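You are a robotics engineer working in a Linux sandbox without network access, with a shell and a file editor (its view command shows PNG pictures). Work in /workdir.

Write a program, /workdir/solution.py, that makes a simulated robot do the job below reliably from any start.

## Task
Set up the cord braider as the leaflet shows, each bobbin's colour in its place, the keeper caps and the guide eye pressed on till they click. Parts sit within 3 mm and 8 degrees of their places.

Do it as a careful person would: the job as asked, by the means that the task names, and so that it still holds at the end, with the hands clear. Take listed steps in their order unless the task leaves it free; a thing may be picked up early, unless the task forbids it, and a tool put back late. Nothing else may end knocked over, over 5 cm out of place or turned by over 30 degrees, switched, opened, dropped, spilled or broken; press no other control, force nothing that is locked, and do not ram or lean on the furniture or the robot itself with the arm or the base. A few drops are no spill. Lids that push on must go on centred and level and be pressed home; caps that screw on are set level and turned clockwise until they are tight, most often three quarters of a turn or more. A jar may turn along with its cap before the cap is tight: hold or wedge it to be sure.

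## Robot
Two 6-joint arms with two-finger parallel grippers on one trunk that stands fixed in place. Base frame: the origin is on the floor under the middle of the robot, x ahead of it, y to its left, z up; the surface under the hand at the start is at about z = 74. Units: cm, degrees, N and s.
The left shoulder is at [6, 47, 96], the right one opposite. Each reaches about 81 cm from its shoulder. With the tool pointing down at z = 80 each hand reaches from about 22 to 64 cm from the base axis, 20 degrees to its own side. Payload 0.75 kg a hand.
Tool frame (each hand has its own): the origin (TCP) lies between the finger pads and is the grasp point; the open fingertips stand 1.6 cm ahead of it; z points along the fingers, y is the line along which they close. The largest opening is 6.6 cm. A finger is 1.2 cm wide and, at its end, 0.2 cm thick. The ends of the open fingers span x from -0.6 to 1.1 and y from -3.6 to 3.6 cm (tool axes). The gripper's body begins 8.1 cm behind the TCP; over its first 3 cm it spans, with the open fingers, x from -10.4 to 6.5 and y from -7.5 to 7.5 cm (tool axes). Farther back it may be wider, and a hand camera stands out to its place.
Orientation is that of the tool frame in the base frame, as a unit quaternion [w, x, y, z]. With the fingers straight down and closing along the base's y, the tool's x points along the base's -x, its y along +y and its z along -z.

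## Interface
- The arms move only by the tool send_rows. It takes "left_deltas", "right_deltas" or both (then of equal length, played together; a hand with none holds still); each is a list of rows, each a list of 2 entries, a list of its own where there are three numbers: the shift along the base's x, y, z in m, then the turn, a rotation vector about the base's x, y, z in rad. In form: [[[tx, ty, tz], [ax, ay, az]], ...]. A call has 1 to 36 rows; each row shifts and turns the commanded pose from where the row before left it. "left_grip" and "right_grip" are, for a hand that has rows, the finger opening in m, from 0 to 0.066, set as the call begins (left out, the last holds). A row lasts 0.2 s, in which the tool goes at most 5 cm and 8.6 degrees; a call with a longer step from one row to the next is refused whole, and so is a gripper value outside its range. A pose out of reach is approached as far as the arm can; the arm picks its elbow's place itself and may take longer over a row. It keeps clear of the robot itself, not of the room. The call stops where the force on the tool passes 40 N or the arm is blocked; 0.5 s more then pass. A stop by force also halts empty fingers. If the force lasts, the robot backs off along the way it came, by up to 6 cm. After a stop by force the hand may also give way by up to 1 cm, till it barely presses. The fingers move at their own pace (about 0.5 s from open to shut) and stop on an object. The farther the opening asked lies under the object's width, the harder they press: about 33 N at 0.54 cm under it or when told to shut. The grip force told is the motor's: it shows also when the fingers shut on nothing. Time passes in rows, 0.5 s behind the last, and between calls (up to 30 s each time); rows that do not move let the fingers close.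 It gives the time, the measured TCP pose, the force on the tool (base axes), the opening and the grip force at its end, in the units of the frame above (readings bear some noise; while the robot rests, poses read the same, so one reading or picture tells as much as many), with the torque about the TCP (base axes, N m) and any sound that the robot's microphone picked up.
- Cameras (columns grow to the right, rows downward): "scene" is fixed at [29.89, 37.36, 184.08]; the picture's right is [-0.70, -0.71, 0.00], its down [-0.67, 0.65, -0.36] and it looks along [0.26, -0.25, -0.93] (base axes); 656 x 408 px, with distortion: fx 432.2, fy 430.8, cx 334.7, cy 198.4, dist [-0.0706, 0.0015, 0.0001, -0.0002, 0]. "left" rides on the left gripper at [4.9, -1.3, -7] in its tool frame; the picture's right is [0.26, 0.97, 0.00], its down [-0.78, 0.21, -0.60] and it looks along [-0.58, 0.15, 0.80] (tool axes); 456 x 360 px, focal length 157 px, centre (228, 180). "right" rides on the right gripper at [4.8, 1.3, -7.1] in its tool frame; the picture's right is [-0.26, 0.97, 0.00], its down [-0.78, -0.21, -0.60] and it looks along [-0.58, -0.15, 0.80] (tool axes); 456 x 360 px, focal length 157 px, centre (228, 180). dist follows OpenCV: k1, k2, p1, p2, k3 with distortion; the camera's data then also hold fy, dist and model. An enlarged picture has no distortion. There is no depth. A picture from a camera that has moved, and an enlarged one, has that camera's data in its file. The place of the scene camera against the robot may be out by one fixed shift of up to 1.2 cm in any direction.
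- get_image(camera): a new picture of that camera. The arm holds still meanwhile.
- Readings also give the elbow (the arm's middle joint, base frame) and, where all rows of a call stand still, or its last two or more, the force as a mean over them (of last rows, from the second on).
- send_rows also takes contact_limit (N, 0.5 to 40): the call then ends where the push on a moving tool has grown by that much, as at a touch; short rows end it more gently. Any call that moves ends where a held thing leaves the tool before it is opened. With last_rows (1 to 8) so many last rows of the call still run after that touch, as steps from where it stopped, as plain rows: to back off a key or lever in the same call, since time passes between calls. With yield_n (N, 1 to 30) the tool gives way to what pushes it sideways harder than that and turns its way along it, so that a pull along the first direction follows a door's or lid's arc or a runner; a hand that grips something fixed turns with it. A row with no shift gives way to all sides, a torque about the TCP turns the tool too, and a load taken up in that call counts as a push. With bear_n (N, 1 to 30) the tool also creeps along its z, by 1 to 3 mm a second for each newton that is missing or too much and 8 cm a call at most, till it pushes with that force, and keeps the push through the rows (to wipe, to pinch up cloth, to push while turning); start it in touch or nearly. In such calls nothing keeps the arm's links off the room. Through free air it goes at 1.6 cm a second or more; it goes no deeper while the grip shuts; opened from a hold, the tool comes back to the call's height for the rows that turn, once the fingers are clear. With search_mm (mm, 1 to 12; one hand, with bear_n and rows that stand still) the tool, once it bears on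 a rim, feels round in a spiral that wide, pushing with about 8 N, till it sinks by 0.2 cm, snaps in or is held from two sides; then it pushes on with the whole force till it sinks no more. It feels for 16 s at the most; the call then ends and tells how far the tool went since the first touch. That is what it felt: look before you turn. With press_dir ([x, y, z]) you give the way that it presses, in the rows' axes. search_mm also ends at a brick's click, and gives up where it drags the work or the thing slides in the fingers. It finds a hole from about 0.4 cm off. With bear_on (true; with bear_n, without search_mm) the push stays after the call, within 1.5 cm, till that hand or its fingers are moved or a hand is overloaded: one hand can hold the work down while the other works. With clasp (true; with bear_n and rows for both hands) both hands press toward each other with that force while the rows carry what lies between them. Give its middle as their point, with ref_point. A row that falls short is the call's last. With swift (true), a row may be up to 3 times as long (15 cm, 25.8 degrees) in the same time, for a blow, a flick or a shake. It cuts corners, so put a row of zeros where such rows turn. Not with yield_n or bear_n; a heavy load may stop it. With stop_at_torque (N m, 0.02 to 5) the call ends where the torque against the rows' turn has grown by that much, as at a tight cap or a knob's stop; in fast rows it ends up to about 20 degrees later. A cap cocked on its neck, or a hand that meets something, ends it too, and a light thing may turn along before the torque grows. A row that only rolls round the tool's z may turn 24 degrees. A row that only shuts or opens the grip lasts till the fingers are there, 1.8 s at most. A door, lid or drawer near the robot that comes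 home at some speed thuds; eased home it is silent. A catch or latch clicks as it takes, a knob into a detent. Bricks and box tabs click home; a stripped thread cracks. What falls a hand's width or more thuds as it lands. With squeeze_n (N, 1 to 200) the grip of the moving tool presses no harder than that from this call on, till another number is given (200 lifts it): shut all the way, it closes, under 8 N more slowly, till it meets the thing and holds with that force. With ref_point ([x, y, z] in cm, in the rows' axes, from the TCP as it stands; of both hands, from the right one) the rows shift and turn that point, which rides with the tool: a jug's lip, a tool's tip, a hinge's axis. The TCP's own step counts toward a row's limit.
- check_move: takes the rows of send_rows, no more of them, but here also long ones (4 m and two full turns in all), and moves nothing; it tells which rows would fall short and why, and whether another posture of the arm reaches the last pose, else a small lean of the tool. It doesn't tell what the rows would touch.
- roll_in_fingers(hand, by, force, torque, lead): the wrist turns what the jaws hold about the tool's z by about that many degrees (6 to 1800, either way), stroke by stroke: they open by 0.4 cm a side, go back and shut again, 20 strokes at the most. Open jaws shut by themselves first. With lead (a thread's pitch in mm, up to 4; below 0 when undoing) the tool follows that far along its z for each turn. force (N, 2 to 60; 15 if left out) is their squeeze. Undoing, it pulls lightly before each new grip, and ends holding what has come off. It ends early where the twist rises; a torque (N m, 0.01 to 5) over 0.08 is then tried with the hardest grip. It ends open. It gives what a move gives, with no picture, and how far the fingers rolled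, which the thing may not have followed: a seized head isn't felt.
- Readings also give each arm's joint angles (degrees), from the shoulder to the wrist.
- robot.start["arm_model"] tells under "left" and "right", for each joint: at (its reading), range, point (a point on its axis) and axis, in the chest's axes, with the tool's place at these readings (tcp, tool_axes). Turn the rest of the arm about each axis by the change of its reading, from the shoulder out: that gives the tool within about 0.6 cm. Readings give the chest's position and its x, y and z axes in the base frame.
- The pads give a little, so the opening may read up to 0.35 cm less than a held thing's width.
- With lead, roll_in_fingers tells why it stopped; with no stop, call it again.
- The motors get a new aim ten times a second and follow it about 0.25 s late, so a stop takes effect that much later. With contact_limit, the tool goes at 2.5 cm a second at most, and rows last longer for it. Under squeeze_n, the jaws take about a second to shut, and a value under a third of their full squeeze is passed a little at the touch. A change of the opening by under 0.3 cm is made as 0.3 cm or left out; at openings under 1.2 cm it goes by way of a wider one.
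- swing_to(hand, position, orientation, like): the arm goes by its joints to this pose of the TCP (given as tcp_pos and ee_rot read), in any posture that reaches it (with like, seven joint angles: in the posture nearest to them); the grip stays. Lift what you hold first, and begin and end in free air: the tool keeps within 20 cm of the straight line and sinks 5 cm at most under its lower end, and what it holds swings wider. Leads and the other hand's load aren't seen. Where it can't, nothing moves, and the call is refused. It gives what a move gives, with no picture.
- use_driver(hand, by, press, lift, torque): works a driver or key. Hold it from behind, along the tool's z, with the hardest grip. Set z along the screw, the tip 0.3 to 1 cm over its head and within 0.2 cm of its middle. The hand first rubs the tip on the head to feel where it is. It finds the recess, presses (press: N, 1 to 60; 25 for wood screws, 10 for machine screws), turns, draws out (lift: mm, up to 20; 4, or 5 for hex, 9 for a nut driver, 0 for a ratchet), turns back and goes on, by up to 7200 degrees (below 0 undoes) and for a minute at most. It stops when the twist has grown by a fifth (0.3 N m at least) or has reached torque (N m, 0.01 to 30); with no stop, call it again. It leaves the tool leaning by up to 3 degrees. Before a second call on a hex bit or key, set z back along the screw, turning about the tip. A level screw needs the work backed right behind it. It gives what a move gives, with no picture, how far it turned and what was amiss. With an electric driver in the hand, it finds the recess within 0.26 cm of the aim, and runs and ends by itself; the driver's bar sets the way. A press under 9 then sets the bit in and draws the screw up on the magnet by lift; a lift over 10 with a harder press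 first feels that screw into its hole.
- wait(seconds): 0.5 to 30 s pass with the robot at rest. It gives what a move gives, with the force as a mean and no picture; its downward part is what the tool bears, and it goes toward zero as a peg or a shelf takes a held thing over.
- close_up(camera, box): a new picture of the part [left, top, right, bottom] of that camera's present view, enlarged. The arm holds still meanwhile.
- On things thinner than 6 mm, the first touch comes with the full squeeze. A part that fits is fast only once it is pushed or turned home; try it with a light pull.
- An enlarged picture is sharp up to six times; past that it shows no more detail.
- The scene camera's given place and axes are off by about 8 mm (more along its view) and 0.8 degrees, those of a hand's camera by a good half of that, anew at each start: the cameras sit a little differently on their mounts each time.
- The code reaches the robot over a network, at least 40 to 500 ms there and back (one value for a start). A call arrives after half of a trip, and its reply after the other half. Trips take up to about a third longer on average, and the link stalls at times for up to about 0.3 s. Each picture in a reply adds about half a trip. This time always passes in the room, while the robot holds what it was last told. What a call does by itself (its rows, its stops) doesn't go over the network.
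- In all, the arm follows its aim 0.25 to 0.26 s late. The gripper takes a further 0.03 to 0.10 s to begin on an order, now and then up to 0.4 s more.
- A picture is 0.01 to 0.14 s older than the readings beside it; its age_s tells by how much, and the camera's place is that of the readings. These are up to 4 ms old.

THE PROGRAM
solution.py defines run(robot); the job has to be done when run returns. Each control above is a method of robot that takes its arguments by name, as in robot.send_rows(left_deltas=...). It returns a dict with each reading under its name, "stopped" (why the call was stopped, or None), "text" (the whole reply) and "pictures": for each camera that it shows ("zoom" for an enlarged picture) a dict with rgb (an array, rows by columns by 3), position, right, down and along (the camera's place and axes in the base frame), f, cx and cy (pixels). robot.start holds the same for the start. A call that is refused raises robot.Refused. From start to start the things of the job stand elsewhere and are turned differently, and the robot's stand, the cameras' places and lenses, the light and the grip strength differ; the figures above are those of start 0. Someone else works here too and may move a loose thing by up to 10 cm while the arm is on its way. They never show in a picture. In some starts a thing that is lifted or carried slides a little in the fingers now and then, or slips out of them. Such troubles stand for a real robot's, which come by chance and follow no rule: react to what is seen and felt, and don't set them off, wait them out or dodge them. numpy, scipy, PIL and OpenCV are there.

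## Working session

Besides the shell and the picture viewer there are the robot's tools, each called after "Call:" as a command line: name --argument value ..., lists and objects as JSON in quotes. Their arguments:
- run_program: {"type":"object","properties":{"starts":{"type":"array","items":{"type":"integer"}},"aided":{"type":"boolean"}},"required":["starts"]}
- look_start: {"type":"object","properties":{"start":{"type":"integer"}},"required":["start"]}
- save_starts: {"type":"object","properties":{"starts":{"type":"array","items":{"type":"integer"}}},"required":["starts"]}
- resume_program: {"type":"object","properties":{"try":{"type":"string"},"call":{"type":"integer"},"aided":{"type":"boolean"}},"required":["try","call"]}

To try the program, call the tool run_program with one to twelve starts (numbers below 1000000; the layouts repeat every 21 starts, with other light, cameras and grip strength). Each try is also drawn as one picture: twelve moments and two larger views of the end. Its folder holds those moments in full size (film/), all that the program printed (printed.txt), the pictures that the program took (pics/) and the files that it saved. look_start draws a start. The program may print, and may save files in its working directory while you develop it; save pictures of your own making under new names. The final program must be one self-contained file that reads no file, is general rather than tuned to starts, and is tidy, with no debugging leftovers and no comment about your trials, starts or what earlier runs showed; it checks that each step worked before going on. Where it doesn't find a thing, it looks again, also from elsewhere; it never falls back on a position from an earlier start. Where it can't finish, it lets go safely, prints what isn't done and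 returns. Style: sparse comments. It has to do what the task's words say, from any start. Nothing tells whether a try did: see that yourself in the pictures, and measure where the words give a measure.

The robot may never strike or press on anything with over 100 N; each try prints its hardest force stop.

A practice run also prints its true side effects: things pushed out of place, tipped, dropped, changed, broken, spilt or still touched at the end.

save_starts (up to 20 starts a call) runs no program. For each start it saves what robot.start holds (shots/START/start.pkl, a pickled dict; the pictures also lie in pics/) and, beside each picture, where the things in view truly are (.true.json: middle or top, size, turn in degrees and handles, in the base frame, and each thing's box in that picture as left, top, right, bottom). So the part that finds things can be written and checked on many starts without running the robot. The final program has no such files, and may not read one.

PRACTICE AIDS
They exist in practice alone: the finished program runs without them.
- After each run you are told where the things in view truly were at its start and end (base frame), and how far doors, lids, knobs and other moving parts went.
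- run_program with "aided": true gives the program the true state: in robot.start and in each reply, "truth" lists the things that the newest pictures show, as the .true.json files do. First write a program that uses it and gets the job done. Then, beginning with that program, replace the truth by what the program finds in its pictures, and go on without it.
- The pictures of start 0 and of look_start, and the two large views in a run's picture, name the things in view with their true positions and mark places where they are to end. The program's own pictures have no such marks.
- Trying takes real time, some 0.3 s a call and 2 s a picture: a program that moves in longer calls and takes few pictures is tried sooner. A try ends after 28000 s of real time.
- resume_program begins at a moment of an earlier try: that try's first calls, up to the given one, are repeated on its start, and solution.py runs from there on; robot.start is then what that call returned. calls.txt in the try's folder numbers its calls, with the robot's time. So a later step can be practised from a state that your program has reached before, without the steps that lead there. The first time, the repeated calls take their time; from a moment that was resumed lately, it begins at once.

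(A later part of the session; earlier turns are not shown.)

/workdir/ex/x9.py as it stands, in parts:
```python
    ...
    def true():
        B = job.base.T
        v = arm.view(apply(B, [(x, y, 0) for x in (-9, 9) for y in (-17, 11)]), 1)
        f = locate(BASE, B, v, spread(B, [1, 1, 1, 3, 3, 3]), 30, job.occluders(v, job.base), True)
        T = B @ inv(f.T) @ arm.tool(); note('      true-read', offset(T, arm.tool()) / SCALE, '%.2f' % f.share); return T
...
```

```bash
cd /workdir; for f in ex/dev.py ex/d1.py ex/xcommon.py ex/x9.py ex/truth.py ex/xs.py mont.py; do echo "### $f"; cat $f; done; ls runs
```

```text
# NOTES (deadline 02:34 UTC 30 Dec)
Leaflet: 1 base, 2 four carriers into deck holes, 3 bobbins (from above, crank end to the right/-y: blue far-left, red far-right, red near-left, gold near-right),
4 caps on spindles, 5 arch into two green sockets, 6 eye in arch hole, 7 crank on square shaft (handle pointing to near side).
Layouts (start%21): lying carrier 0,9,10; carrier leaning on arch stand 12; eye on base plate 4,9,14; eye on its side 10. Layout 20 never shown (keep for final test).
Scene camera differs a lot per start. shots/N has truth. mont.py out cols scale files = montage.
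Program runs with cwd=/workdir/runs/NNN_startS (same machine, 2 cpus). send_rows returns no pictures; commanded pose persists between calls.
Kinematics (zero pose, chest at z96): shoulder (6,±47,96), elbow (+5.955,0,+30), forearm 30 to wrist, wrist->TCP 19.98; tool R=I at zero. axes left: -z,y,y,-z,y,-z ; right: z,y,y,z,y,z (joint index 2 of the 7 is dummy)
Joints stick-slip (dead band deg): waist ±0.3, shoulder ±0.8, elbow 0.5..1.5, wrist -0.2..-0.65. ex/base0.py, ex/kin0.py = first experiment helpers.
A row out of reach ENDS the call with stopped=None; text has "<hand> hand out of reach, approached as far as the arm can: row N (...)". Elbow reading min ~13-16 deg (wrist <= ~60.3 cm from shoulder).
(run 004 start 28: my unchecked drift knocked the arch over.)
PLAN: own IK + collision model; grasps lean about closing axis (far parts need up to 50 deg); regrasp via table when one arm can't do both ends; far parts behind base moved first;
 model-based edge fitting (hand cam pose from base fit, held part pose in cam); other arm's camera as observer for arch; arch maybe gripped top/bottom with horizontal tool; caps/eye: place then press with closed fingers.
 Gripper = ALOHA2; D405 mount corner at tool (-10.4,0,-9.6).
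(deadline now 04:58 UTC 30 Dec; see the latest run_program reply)
Code lives in src/*.py (concatenated in name order -> solution.py); ex/dev.py = offline helpers (exec it; draw, grid, tune). 
Base model (origin deck top centre, x far, y left): rings at ±4.4 (r 2.97/3.32), holes (±4.4,±4.4), deck ±8.2 x ±11 x1.8 thick, sockets y=±9 (2.2 sq, top 3.13), shaft y=-16.4 (1.0 sq, top 1.55)
### ex/dev.py
import glob, pickle, json
_src = ''.join(open(f).read() for f in sorted(glob.glob('/workdir/src/*.py')))
exec(compile(_src, 'SRC', 'exec'))
np.set_printoptions(suppress=True, precision=3, linewidth=200)
def draw(view, items, scale=1.5):
    im = cv2.resize(np.clip(view.rgb[..., ::-1], 0, 255).astype(np.uint8), None, fx=scale, fy=scale, interpolation=cv2.INTER_CUBIC)
    cols = [(0, 255, 0), (0, 0, 255), (255, 255, 0), (255, 0, 255), (0, 255, 255)]
    for k, (shape, T) in enumerate(items):
        for u in view.outline(shape, T)[1]:
            p = np.round((u + 0.5) * scale - 0.5).astype(int)
            im[p[1]:p[1] + 1 + (scale > 1.6), p[0]:p[0] + 1 + (scale > 1.6)] = cols[k % 5]
    return im
def grid(ims, cols, name):
    h = max(i.shape[0] for i in ims); w = max(i.shape[1] for i in ims)
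    M = np.zeros(((len(ims) + cols - 1) // cols * h, cols * w, 3), np.uint8)
    for k, i in enumerate(ims): M[k // cols * h:k // cols * h + i.shape[0], k % cols * w:k % cols * w + i.shape[1]] = i
    cv2.imwrite('/workdir/pics/' + name, M)
def tune(make, par, items, sigma, rounds=4, fixed=(), reach=4, psig=0.2):
    """items: list of [T, views]; adjusts dims of a parametric shape jointly with poses"""
    keys = [k for k in par if k not in fixed]
    for it in range(rounds):
        S = make(**par); H = np.eye(len(keys)) / psig ** 2; g = np.zeros(len(keys)); sh = []
        Ss = [make(**{**par, k: par[k] + 1e-4}) for k in keys]
        for item in items:
            f = refine(S, item[0], item[1], sigma, reach); item[0] = T = f.T; sh.append(f.share)
            Hs = np.zeros((6 + len(keys),) * 2); gs = np.zeros(6 + len(keys)); Hs[:6, :6] = np.diag(1 / np.array(sigma, float) ** 2)
            for v in item[1]:
                X, u, n, sg = v.outline(S, T)
                if len(X) < 5: continue
                J, wh, st = edge_terms(S, T, v, reach)
                from scipy.spatial import cKDTree
                cols = []
                for S2 in Ss:
                    X2 = apply(T, S2.edges(apply(inv(T), v.T[:3, 3]))[:, :3]); dd, ii = cKDTree(X2).query(X)
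                    cols.append(((v.project(X2[ii]) - u) * n).sum(1) * 1e4 * (dd < 1e-3))
                J = np.c_[J, np.array(cols).T]
                w = st * np.exp(-0.5 * (wh / (reach / 2 if it < rounds / 2 else 0.8)) ** 2); w /= w.sum(1, keepdims=True) + 0.25
                Hs += J.T @ (J * w.sum(1)[:, None]); gs += J.T @ (w * wh).sum(1)
            A = Hs[6:, :6] @ np.linalg.inv(Hs[:6, :6]); H += Hs[6:, 6:] - A @ Hs[:6, 6:]; g += gs[6:] - A @ gs[:6]
        d = np.linalg.solve(H, g)
        for k, x in zip(keys, d): par[k] += x
    print('share', np.mean(sh).round(3), {k: f'{par[k]:.3f}±{s:.3f}' for k, s in zip(keys, np.sqrt(np.diag(np.linalg.inv(H))))})
    return par
def surveys(pat='*'):
    for d in sorted(glob.glob('/workdir/runs/%s/survey.png' % pat)):
        d = d[:-11]
        if d[-11:-8] in ('009', '011', '012', '013', '014'): continue
        B, T, f, truth = pickle.load(open(d + '/frame.pkl', 'rb')); rgb = cv2.imread(d + '/survey.png')[..., ::-1]
        yield d.split('/')[-1], View(dict(rgb=rgb, f=f, cx=rgb.shape[1] / 2, cy=rgb.shape[0] / 2), T), B, truth
### ex/d1.py
exec(open('/workdir/ex/dev.py').read())
import sys,time
ims=[]
for name,v,B,truth in surveys(sys.argv[1]):
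    t0=time.time(); things=[Thing(BASE,B)]; L=find_leaflet(v,B); LOGS.clear()
    if L is not None: things.append(Thing(LEAFLET,L))
    find_missing(v,things)
    P=np.array([t['centre'] for t in truth]); mid=np.array([t.box().mean(0) for t in things[2:] if t.kind.grasps is not None]); d=mid[:,None]-P; j=norm(d).argmin(1); e=d[np.arange(len(j)),j]; e-=np.median(e,0)
    print(name,'%.0fs'%(time.time()-t0),'fits',len(LOGS),'missing',[k.name for k in missing(things)],'maxerr %.2f'%norm(e).max(),[(t.kind.name,round(np.degrees(np.arccos(t.T[2,2])))) for t in things[2:] if t.T[2,2]<.98],flush=True)
    if len(sys.argv)>2:
        for l in LOGS: print('  ',l[0],l[1].round(1),np.round(l[2:],2))
    v.rgb=draw(v,[(t.shape if t.shape is not LEAFLET else Shape().box((0,-21,0),(.1,21,29.7)),t.T) for t in things[1:]],1)[...,::-1].astype(np.float32)
    X=level_grid(18,85,-68,66,TABLE,0.1)[::-1,::-1]; ims.append(cv2.resize(sample(v.rgb,v.project(X))[...,::-1].astype(np.uint8),None,fx=.5,fy=.5,interpolation=cv2.INTER_AREA))
grid(ims[:8],2,'m.png')
### ex/xcommon.py
import pickle
np.set_printoptions(suppress=True, precision=2, linewidth=200)
DEBUG = []; RAW = []
def dump():
    for i, (view, items) in enumerate(DEBUG):
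        im = np.clip(view.rgb[..., ::-1], 0, 255).astype(np.uint8).copy(); RAW.append((cv2.imencode('.jpg', im, [1, 96])[1], view.f, view.centre, view.T, [T for _, T in items]))
        for k, (shape, T) in enumerate(items):
            for u in view.outline(shape, T)[1]: im[int(round(u[1])), int(round(u[0]))] = [(0, 255, 0), (255, 0, 255)][k % 2]
        cv2.putText(im, str(i), (3, 14), 0, 0.5, (0, 255, 255), 1); cv2.imwrite('dbg%03d.jpg' % i, im, [1, 93])
    pickle.dump(RAW, open('raw.pkl', 'wb'))
def setup(robot):
    job = Job(robot)
    for a in job.arms: a.send(a.ramp(a.joints(pose((25, 62 * a.side, 105), hand_axes(0.6 * a.side, 0)))))
    B = job.scene.find_base(); job.base = Thing(BASE, B); v = job.scene.survey()
    pickle.dump((B, job.scene.lens.T, v.f[0], robot.start.get('truth')), open('frame.pkl', 'wb')); cv2.imwrite('survey.png', v.rgb[..., ::-1].astype(np.uint8))
    job.things = [job.base] + from_truth(robot.get_image(camera='scene')['truth'], B)
    for a in job.arms: job.calibrate(a); job.park(a)
    return job, B
import os
class Proxy:
    def __init__(self, robot, n=0): self.r, self.n, self.start, self.Refused, self.last = robot, n, robot.start, robot.Refused, None
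    def __getattr__(self, name):
        def call(**k):
            self.n += 1; self.last = getattr(self.r, name)(**k); return self.last
        return call
def _named(): return {k: v for k, v in globals().items() if isinstance(v, (Kind, Shape)) or (isinstance(v, type) and v.__module__ == __name__)} | {'S' + k: v.shape for k, v in globals().items() if isinstance(v, Kind)}
def checkpoint(job, extra=None):
    names = {id(v): k for k, v in _named().items()}; names[id(job.robot)] = 'robot'
    class P(pickle.Pickler):
        def persistent_id(self, o): return names.get(id(o))
    for l in [a.lens for a in job.arms] + [job.scene.lens]: l.rgb = l.tone = None
    with open('ck%d.pkl' % job.robot.n, 'wb') as f: P(f).dump((job, extra))
    note('CK', job.robot.n)
def restore(robot):
    if not os.path.exists('/workdir/ex/resume.txt'): return None
    tr, n = open('/workdir/ex/resume.txt').read().split(); robot.n = int(n); names = _named() | {'robot': robot}
    class U(pickle.Unpickler):
        def persistent_load(self, k): return names[k]
    return U(open('/workdir/runs/%s/ck%s.pkl' % (tr, n), 'rb')).load()
### ex/x9.py
LOG = []
STIFFNESS = np.array([43, 265, 227, 10.4, 37, 10.4])
def PRESS(job, arm, goal, state):
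    arm.clicks = 0
    start, base, J = arm.tool(), arm.aim.copy(), jacobian(arm.q)
    give, fix = -J[2] / 100 / STIFFNESS, 0
    def true():
        B = job.base.T
        v = arm.view(apply(B, [(x, y, 0) for x in (-9, 9) for y in (-17, 11)]), 1)
        f = locate(BASE, B, v, spread(B, [1, 1, 1, 3, 3, 3]), 30, job.occluders(v, job.base), True)
        T = B @ inv(f.T) @ arm.tool(); note('      true-read', offset(T, arm.tool()) / SCALE, '%.2f' % f.share); return T
    true()
    for force in np.arange(3, 34, 3):
        miss = offset(goal, arm.tool()); miss[2] = 0
        fix = fix + 0.5 * np.linalg.solve(J, miss)
        arm.send([base + force * give + fix] * 3); state('press %d' % force); r = job.robot.last
        LOG.append((arm.name, arm.q.copy(), arm.aim.copy(), r[arm.name + '_contact_force'], r[arm.name + '_ft_torque'], true() if force % 6 == 0 else None, arm.tool()))
        if arm.clicks or arm.force[2] > 32: break
    arm.send(arm.ramp(base, 1.0))
def run(robot):
    robot = Proxy(robot)
    try:
        got = restore(robot)
        if got: job, (steps, done) = got
        else: job = setup(robot)[0]; steps, done = job.steps(), []
        for goals in steps:
            for goal in goals:
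                if goal in done: continue
                checkpoint(job, (steps, done))
                free = [g for g in goals if g not in done]
                c = [(*job.route(t, goal, free), t) for t in job.things if t.kind is goal.kind and t.colour == goal.colour and t not in done]
                cost, route, t = min(c, key=lambda r: r[0]); note('cost %.1f' % cost)
                if np.isfinite(cost): job.move(t, route)
                done += [goal, t]
        for a in job.arms: job.park(a)
        job.scene.view(job.base.box(), 6)
    except Trouble as e: note('TROUBLE', e)
    finally:
        dump(); pickle.dump(LOG, open('log.pkl', 'wb'))
### ex/truth.py
KINDS = {'bobbin carrier': CARRIER, 'keeper cap': CAP, 'ceramic guide eye': EYE, 'guide arch': ARCH, 'hand crank': CRANK}
def true_pose(t):
    k = BOBBIN if 'cord' in t['name'] else KINDS.get(t['name'])
    R = rot(t['yaw'] * DEG * EZ) @ rot(t['tilt'] * DEG * EY)
    return k, pose(t['centre'], R) @ pose(-(k.shape.bounds().mean(0) if k else np.array([0, 0, 1.1])))
def from_truth(truth, B):
    out = []
    for t in truth:
        k, T = true_pose(t)
        if k:
            out.append(part(k, T, t['name'].split()[0] if k is BOBBIN else None, 3.4 if k is ARCH else 0))
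            if k is ARCH: out.append(Thing(ARCH_HOLDER, T))
            if k is CRANK: out.append(Thing(CRANK_HOLDER, T))
        elif t['name'] == 'carrier holder': out.append(Thing(CARRIER_HOLDER, T))
    out.append(Thing(Shape().box((0, -21, 0), (1, 21, 30)), pose((B[0, 3] + 21, B[1, 3] - 4.5, TABLE), rot(EY * 25 * DEG))))
    return out
### ex/xs.py
def run(robot):
    job = Job(robot)
    for a in job.arms: a.send(a.ramp(a.joints(pose((25, 62 * a.side, 105), hand_axes(0.6 * a.side, 0)))))
    B = job.scene.find_base(); v = job.scene.survey()
    tr = {(t['name'], *np.round(np.array(t['centre']) / 2)): t for t in robot.start['truth'] + robot.get_image(camera='scene')['truth']}
    pickle.dump((B, job.scene.lens.T, v.f[0], list(tr.values())), open('frame.pkl', 'wb')); cv2.imwrite('survey.png', v.rgb[..., ::-1].astype(np.uint8))
### mont.py
import sys, cv2, numpy as np
# usage: mont.py out cols scale files...
out, cols, sc = sys.argv[1], int(sys.argv[2]), float(sys.argv[3])
ims = [cv2.imread(f) for f in sys.argv[4:]]
ims = [cv2.resize(i, None, fx=sc, fy=sc, interpolation=cv2.INTER_CUBIC if sc > 1 else cv2.INTER_AREA) for i in ims]
h = max(i.shape[0] for i in ims); w = max(i.shape[1] for i in ims)
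rows = (len(ims) + cols - 1) // cols
M = np.zeros((rows * h, cols * w, 3), np.uint8)
for k, i in enumerate(ims):
    i = i.copy()
    cv2.putText(i, sys.argv[4 + k].split('/')[-1][:-4], (3, 12), 0, 0.42, (0, 255, 255), 1)
    M[k // cols * h:k // cols * h + i.shape[0], k % cols * w:k % cols * w + i.shape[1]] = i
cv2.imwrite(out, M)
002_start0
003_start7
004_start28
004_start7
005_start3
005_start7
006_start28
006_start3
007_start16
008_start3
009_start12
010_start12
011_start15
012_start15
013_start15
014_start15
015_start15
016_start21
016_start25
016_start30
016_start31
016_start33
016_start35
016_start39
016_start49
016_start53
016_start69
```

View /workdir/start0/pics/000_scene.png

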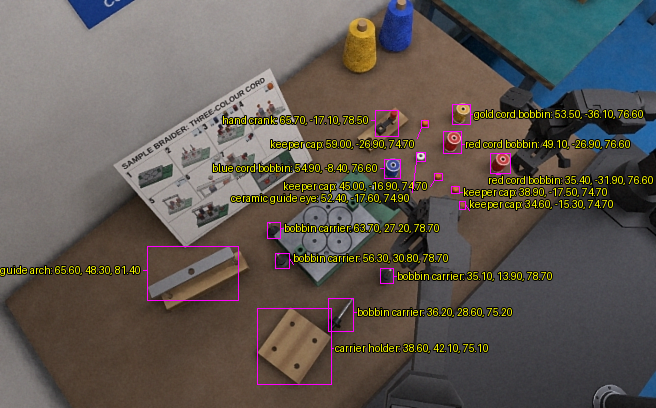

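```bash
cd /workdir; time python ex/d1.py '*'; cat runs/015_start15/notes.txt | head -60
```

```text
015_start15 7s fits 125 missing [] maxerr 1.03 []
016_start21 10s fits 159 missing ['carrier'] maxerr 0.67 []
016_start25 6s fits 89 missing [] maxerr 0.34 []
016_start30 8s fits 148 missing ['carrier holder'] maxerr 2.80 [('carrier', 101)]
016_start31 9s fits 282 missing ['carrier holder', 'guide eye'] maxerr 0.32 [('carrier', 99)]
016_start33 15s fits 243 missing ['carrier'] maxerr 0.85 []
016_start35 6s fits 104 missing [] maxerr 0.65 []
016_start39 5s fits 86 missing [] maxerr 0.19 []
016_start49 6s fits 89 missing [] maxerr 0.21 []
016_start53 17s fits 332 missing ['keeper cap', 'carrier'] maxerr 0.65 []
016_start69 5s fits 87 missing [] maxerr 4.84 []
 fingers 1.00
 base 0.93 1167 [ 1.45  1.86 -0.66  3.79 -0.92 -2.33]
 base 0.95 1078 [ 0.25  0.33 -0.41  0.07  0.54  0.37]
 base 0.94 966 [ 0.13  0.32  0.17  0.54 -0.54  0.21]
 fingers 0.98
 base 0.94 1041 [ 1.22  0.36  0.29 -0.57 -1.01  0.57]
 base 0.94 1095 [-0.03 -0.1  -0.13  0.07  0.01 -0.06]
 base 0.93 1065 [ 0.03 -0.03  0.03  0.17  0.01  0.06]
CK 29
cost 6.7
left carrier [40.8  47.1  73.95] -> [52.3   2.46 77.  ] lean 20 t 35.5
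 sight #0 0.89 365 [-1.04 -0.5   0.27  0.37 -0.18 -0.  ]
    go [ 0.02  0.11 -0.15  0.19  0.46  0.11]
 sight #1 0.85 348 [ 0.05  0.05  0.08 -0.23 -0.02 -0.04]
    go [ 0.15  0.05  0.17 -0.06 -0.5  -0.16]
    go [-0.17 -0.03 -0.06 -0.01  0.31  0.27]
    go [-0.21 -0.09 -0.11  0.02  0.62 -0.16]
    go [-0.   -0.01 -0.04  0.23  0.03 -0.19]
 at grasp [ 0.    0.01  0.04 -0.23 -0.03  0.19]
 gap 0.66 0.8
 held #2 0.85 257 [-0.09  0.   -0.01 -0.1  -0.33  0.04] gap 0.66
 base 0.93 492 [ 0.17 -0.42  0.27 -0.25 -0.12 -0.4 ]
 held #3 0.77 260 [-0.03  0.02  0.07 -0.13 -0.47  0.05] gap 0.66
 base 0.96 460 [-0.07 -0.02 -0.03  0.07  0.11 -0.04]
 held #4 0.78 259 [ 0.04  0.   -0.07 -0.13  0.5   0.07] gap 0.66
   creep [ 0.16 -0.08  3.11] tilt 0.5 aim [-0.21 -0.06  0.01] F [ 9.93 -8.94 -0.94] gap 0.66
   creep [-0.36  0.32  1.66] tilt 0.6 aim [ 0.04 -0.16 -0.6 ] F [-0.16  0.05 -1.5 ] gap 0.66
   enter [ 0.   -0.2   1.54] tilt 0.9 aim [ 0.03  0.06 -1.6 ] F [-3.99  3.66  0.4 ] gap 0.66
 base 0.95 484 [-0.03  0.    0.01 -0.    0.04 -0.02]
 held #5 0.78 257 [-0.03 -0.01  0.07  0.46 -0.4  -0.15] gap 0.66
   creep [0.07 0.1  2.62] tilt 0.4 aim [-0.22 -0.02 -0.8 ] F [ 2.96 -2.43  0.58] gap 0.66
   creep [-0.01  0.12  2.16] tilt 0.2 aim [-0.26 -0.16 -0.94] F [0.09 0.29 0.89] gap 0.66
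   enter [0.05 0.04 0.18] tilt 0.5 aim [-0.54  0.05 -1.41] F [ 4.68 -3.82  1.4 ] gap 0.66
   home [ 0.15 -0.03 -0.06] tilt 1.0 aim [-0.64  0.12 -2.36] F [ 2.67 -1.75 10.81] gap 0.66
   relaxed [ 0.11 -0.02 -0.05] tilt 0.8 aim [-0.59  0.11 -1.57] F [-3.43  3.68  1.96] gap 0.66
 sight #6 0.87 305 [ 0.01 -0.05 -0.04  0.16  0.32 -0.02]
CK 63
cost 5.4
left carrier [33.5  26.9  73.95] -> [52.23 11.26 77.  ] lean 8 t 120.1
 sight #7 0.88 368 [-0.95 -0.17  0.15  0.08 -0.09 -0.02]
    go [ 0.   -0.25 -0.05 -0.08 -0.03  0.16]
 sight #8 0.88 356 [0.02 0.06 0.01 0.17 0.45 0.01]
    go [ 0.04  0.2   0.03  0.36  0.07 -0.29]
    go [ 0.06 -0.16  0.05 -0.44 -0.21  0.19]
    go [-0.08 -0.04  0.02 -0.06  0.14  0.25]
 at grasp [ 0.08  0.04 -0.02  0.06 -0.14 -0.25]
 gap 0.66 0.8
 held #9 0.82 266 [-0.03 -0.03 -0.02  0.36 -0.42 -0.05] gap 0.66
 base 0.93 626 [ 0.07 -0.08  0.14 -0.03  0.04 -0.15]
 held #10 0.83 264 [ 0.    0.01  0.01 -0.09  0.19  0.02] gap 0.66
   creep [ 0.12 -0.08  2.73] tilt 0.4 aim [-0.09  0.08  0.31] F [10.04 -7.93 -1.66] gap 0.66
   creep [-0.32  0.07  1.85] tilt 0.3 aim [ 0.13  0.1  -0.61] F [-2.35  1.94 -1.32] gap 0.66
   enter [ 0.15 -0.11  1.33] tilt 0.8 aim [ 0.03  0.2  -1.32] F [-6.66  5.19  2.28] gap 0.66
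 base 0.94 666 [-0.02 -0.04  0.02 -0.02  0.1  -0.03]
 held #11 0.83 263 [ 0.02  0.02 -0.   -0.37  0.04  0.06] gap 0.66
   creep [-0.06  0.02  2.92] tilt 0.3 aim [-0.04  0.18 -1.03] F [-1.23  1.12  0.57] gap 0.66
   creep [ 0.05 -0.04  2.21] tilt 0.3 aim [ 0.02  0.16 -1.11] F [ 0.04 -0.05  0.86] gap 0.66
   enter [-0.01  0.07  0.67] tilt 0.8 aim [-0.18  0.26 -1.49] F [ 3.04 -2.85  1.72] gap 0.66
   home [-0.05  0.12  0.04] tilt 0.5 aim [-0.19  0.26 -2.05] F [-3.46  2.89  6.97] gap 0.66
   relaxed [-0.07  0.12  0.03] tilt 0.3 aim [-0.17  0.25 -1.25] F [-5.29  3.92  1.25] gap 0.66
real	1m38.107s
user	1m37.179s
sys	0m1.848s
```

View /workdir/pics/m.png

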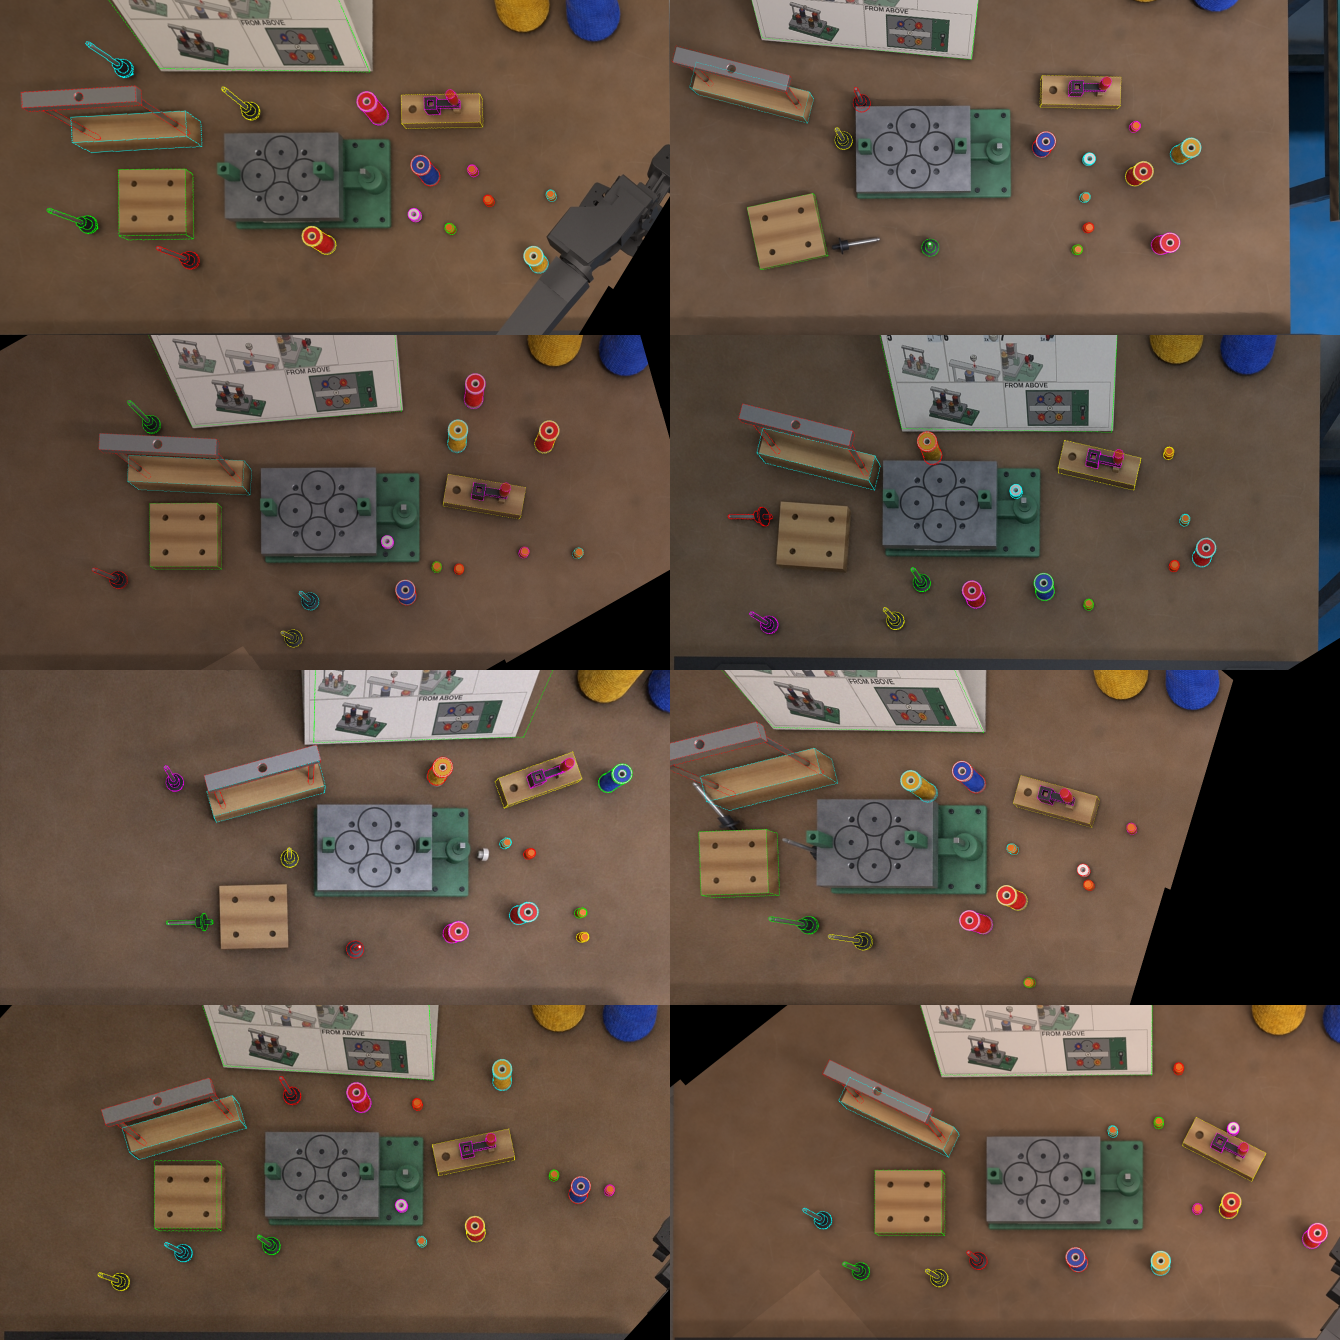

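```bash
cd /workdir; python - <<'E'
import json,glob
for s in range(20):
    t=json.load(open(glob.glob(f'shots/{s}/pics/*scene*.true.json')[0]))
    t=t if isinstance(t,list) else t.get('things',t)
    if s==0: print(t[0]); print(sorted(set(x['name'] for x in t)))
    print(s,[(x['name'][:9],x['size'],x.get('yaw'),x.get('tilt')) for x in t if x['name']=='carrier holder' or (x.get('tilt',0)>5)])
E
python ex/d1.py '016_start3[01]' v | grep -E "start|holder|eye" | head -70
```

```text
{'name': 'bobbin carrier', 'centre': [35.1, 13.9, 78.7], 'size': [3.4, 3.4, 9.5], 'yaw': -79.0, 'tilt': 0, 'foot_top_z': [74.0, 83.5], 'box': [380, 268, 393, 283]}
['blue cord bobbin', 'bobbin carrier', 'carrier holder', 'ceramic guide eye', 'gold cord bobbin', 'guide arch', 'hand crank', 'keeper cap', 'red cord bobbin']
0 [('bobbin ca', [3.4, 3.4, 9.5], 150.0, 100), ('carrier h', [13.2, 12.4, 2.2], -78.0, 0)]
1 [('carrier h', [13.2, 12.4, 2.2], -90.0, 0)]
2 [('carrier h', [13.2, 12.4, 2.2], -90.0, 0)]
3 []
4 [('carrier h', [13.2, 12.4, 2.2], -90.0, 0)]
5 [('carrier h', [13.2, 12.4, 2.2], -90.0, 0)]
6 [('carrier h', [13.2, 12.4, 2.2], -90.0, 0)]
7 [('carrier h', [13.2, 12.4, 2.2], -90.0, 0)]
8 [('carrier h', [13.2, 12.4, 2.2], -90.0, 0)]
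9 [('bobbin ca', [3.4, 3.4, 9.5], -11.0, 100), ('carrier h', [13.2, 12.4, 2.2], -94.0, 0)]
10 [('bobbin ca', [3.4, 3.4, 9.5], 4.0, 100), ('ceramic g', [2.4, 2.3, 1.8], 178.0, 90), ('carrier h', [13.2, 12.4, 2.2], -89.0, 0)]
11 []
12 [('bobbin ca', [3.4, 3.4, 9.5], 161.0, 48)]
13 [('carrier h', [13.2, 12.4, 2.2], -90.0, 0)]
14 []
15 []
16 [('carrier h', [13.2, 12.4, 2.2], -90.0, 0)]
17 []
18 [('carrier h', [13.2, 12.4, 2.2], -90.0, 0)]
19 [('carrier h', [13.2, 12.4, 2.2], -90.0, 0)]
016_start30 8s fits 148 missing ['carrier holder'] maxerr 2.80 [('carrier', 101)]
   arch in its holder [40.5 35.6 74.3] [  1.     0.21 692.     0.59   1.     1.  ]
   arch in its holder [41.6 39.  73.8] [  1.     0.17 674.     0.53   1.     1.  ]
   arch in its holder [41.  35.9 74.4] [  1.     0.34 699.     0.59   1.     1.  ]
   arch in its holder [59.  36.7 73.5] [  1.     0.29 775.     0.69   1.     1.  ]
   arch in its holder [59.6 35.  74.5] [  1.     0.35 773.     0.83   1.     1.  ]
   arch in its holder [59.5 36.8 74.3] [  1.     0.62 775.     0.86   1.     1.  ]
   arch in its holder [59.3 35.6 74. ] [  1.     0.84 774.     0.88   1.     1.  ]
   arch in its holder [59.2 35.5 74.2] [  1.     0.83 774.     0.86   1.     1.  ]
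   arch in its holder [59.8 35.1 74.3] [  1.     0.35 774.     0.83   1.     1.  ]
   crank on its holder [41.3 33.5 75.1] [  1.     0.35 977.     0.68   1.     1.  ]
   crank on its holder [42.7 38.4 76.8] [  1.     0.18 975.     0.76   1.     1.  ]
   crank on its holder [43.1 38.  76.4] [  1.     0.14 975.     0.76   1.     1.  ]
   crank on its holder [ 58.7 -18.6  75.8] [  1.     0.92 971.     0.8    1.     1.  ]
   crank on its holder [ 58.7 -18.6  76. ] [  1.     0.92 971.     0.8    1.     1.  ]
   crank on its holder [ 59.3 -18.9  75.9] [  1.     0.39 978.     0.69   1.     1.  ]
   carrier holder [42.3 37.4 73.7] [  1.     0.46 414.     0.7    1.     1.  ]
   carrier holder [44.5 36.5 74.2] [  1.     0.3  414.     0.97   1.     1.  ]
   carrier holder [42.6 39.2 74.6] [  1.     0.22 416.     0.83   1.     1.  ]
   guide eye [53.2 -3.4 73.9] [  1.     0.97 195.     1.     0.32   0.  ]
   guide eye [52.7 -3.5 74.9] [  1.     0.96 232.     1.     0.78   1.  ]
   guide eye [51.5 -3.7 77.5] [  1.     0.89 284.     1.     0.95   1.  ]
   guide eye [52.4 -3.9 75.2] [ -0.     0.37 207.     0.92   0.33   0.  ]
   guide eye [52.5 -3.9 75. ] [ -0.     0.42 177.     0.89   0.23   0.  ]
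   guide eye [54.4 -3.2 75.3] [  0.02   0.35 234.     0.92   0.44   0.  ]
   guide eye [52.2 -4.1 76.1] [ -0.01   0.33 266.     0.85   0.81   1.  ]
   guide eye [54.  -3.3 76.2] [  0.01   0.42 289.     0.97   0.98   1.  ]
   guide eye [54.1 -3.1 76.3] [  0.     0.46 298.     0.95   1.     1.  ]
   guide eye [52.3 -2.8 78.8] [  0.     0.39 305.     0.93   1.     1.  ]
   guide eye [52.1 -2.7 78.7] [ -0.     0.37 303.     0.93   1.     1.  ]
   guide eye [52.1 -2.7 78.7] [  0.     0.38 304.     0.93   1.     1.  ]
   guide eye [53.1 -3.2 75.5] [-1.    0.45 96.    1.    0.08  0.  ]
   guide eye [53.2 -3.3 76.5] [ -1.     0.47 227.     1.     0.58   1.  ]
   guide eye [51.9 -3.6 79.2] [ -1.     0.51 282.     0.97   0.98   1.  ]
016_start31 9s fits 282 missing ['carrier holder', 'guide eye'] maxerr 0.32 [('carrier', 99)]
   arch in its holder [36.2 19.  74.8] [  1.     0.24 541.     0.51   1.     1.  ]
   arch in its holder [38.4 14.  74.6] [  1.     0.18 555.     0.61   1.     1.  ]
   arch in its holder [36.4 10.8 74.6] [  1.     0.17 564.     0.48   1.     1.  ]
   arch in its holder [59.9 12.5 74.6] [  1.     0.51 629.     0.88   1.     1.  ]
   arch in its holder [59.9 12.5 74.4] [  1.     0.88 631.     0.9    1.     1.  ]
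   arch in its holder [59.9 12.5 74.5] [  1.     0.88 631.     0.88   1.     1.  ]
   crank on its holder [34.4 15.3 76.1] [  1.     0.19 948.     0.73   1.     1.  ]
   crank on its holder [35.  13.7 76. ] [  1.     0.23 953.     0.71   1.     1.  ]
   crank on its holder [38.1 13.1 76.2] [  1.     0.24 930.     0.73   1.     1.  ]
   crank on its holder [ 62.2 -40.2  75.7] [  1.     0.9  974.     0.77   1.     1.  ]
   crank on its holder [ 63.  -42.5  76. ] [  1.     0.64 984.     0.51   1.     1.  ]
   crank on its holder [ 62.9 -42.5  76. ] [  1.     0.63 979.     0.54   1.     1.  ]
   carrier holder [35.5 15.1 74.3] [  1.     0.55 415.     1.     1.     1.  ]
   carrier holder [35.3 15.1 74. ] [  1.     0.37 415.     0.97   1.     1.  ]
   carrier holder [33.4 17.4 74. ] [  1.     0.23 342.     0.67   1.     1.  ]
   guide eye [ 43.3 -18.   74. ] [1. 0. 0. 0. 0. 0.]
   guide eye [ 43.1 -17.7  75. ] [1. 0. 0. 0. 0. 0.]
   guide eye [ 42.8 -17.3  76.8] [1. 0. 0. 0. 0. 0.]
   guide eye [ 40.9 -17.8  78.5] [  1.     0.26 288.     1.     0.82   1.  ]
   guide eye [ 42.2 -17.8  75.2] [0. 0. 0. 0. 0. 0.]
   guide eye [ 42.2 -17.9  75.2] [0. 0. 0. 0. 0. 0.]
   guide eye [ 42.3 -18.   75.2] [0. 0. 0. 0. 0. 0.]
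   guide eye [ 42.  -17.6  76.2] [0. 0. 0. 0. 0. 0.]
   guide eye [ 42.  -17.7  76.2] [0. 0. 0. 0. 0. 0.]
   guide eye [ 42.1 -17.8  76.2] [0. 0. 0. 0. 0. 0.]
   guide eye [ 42.6 -16.8  78.2] [ 0.    0.43 88.    1.    0.07  0.  ]
   guide eye [ 42.5 -16.2  78.1] [-0.    0.4  74.    1.    0.05  0.  ]
   guide eye [ 42.5 -16.2  78.1] [-0.    0.43 74.    1.    0.05  0.  ]
   guide eye [ 39.6 -17.9  79.7] [  0.02   0.27 311.     0.99   0.88   1.  ]
   guide eye [ 39.7 -17.7  79.6] [  0.01   0.24 310.     0.98   0.83   1.  ]
   guide eye [ 39.8 -17.9  79.7] [ -0.01   0.22 310.     1.     0.88   1.  ]
   guide eye [ 42.8 -17.9  75.7] [-1.  0.  0.  0.  0.  0.]
   guide eye [ 42.6 -17.7  76.7] [-1.  0.  0.  0.  0.  0.]
   guide eye [ 42.3 -17.3  78.5] [-1.  0.  0.  0.  0.  0.]
   guide eye [ 40.5 -17.4  80.1] [ -1.     0.24 276.     0.76   0.73   1.  ]
```

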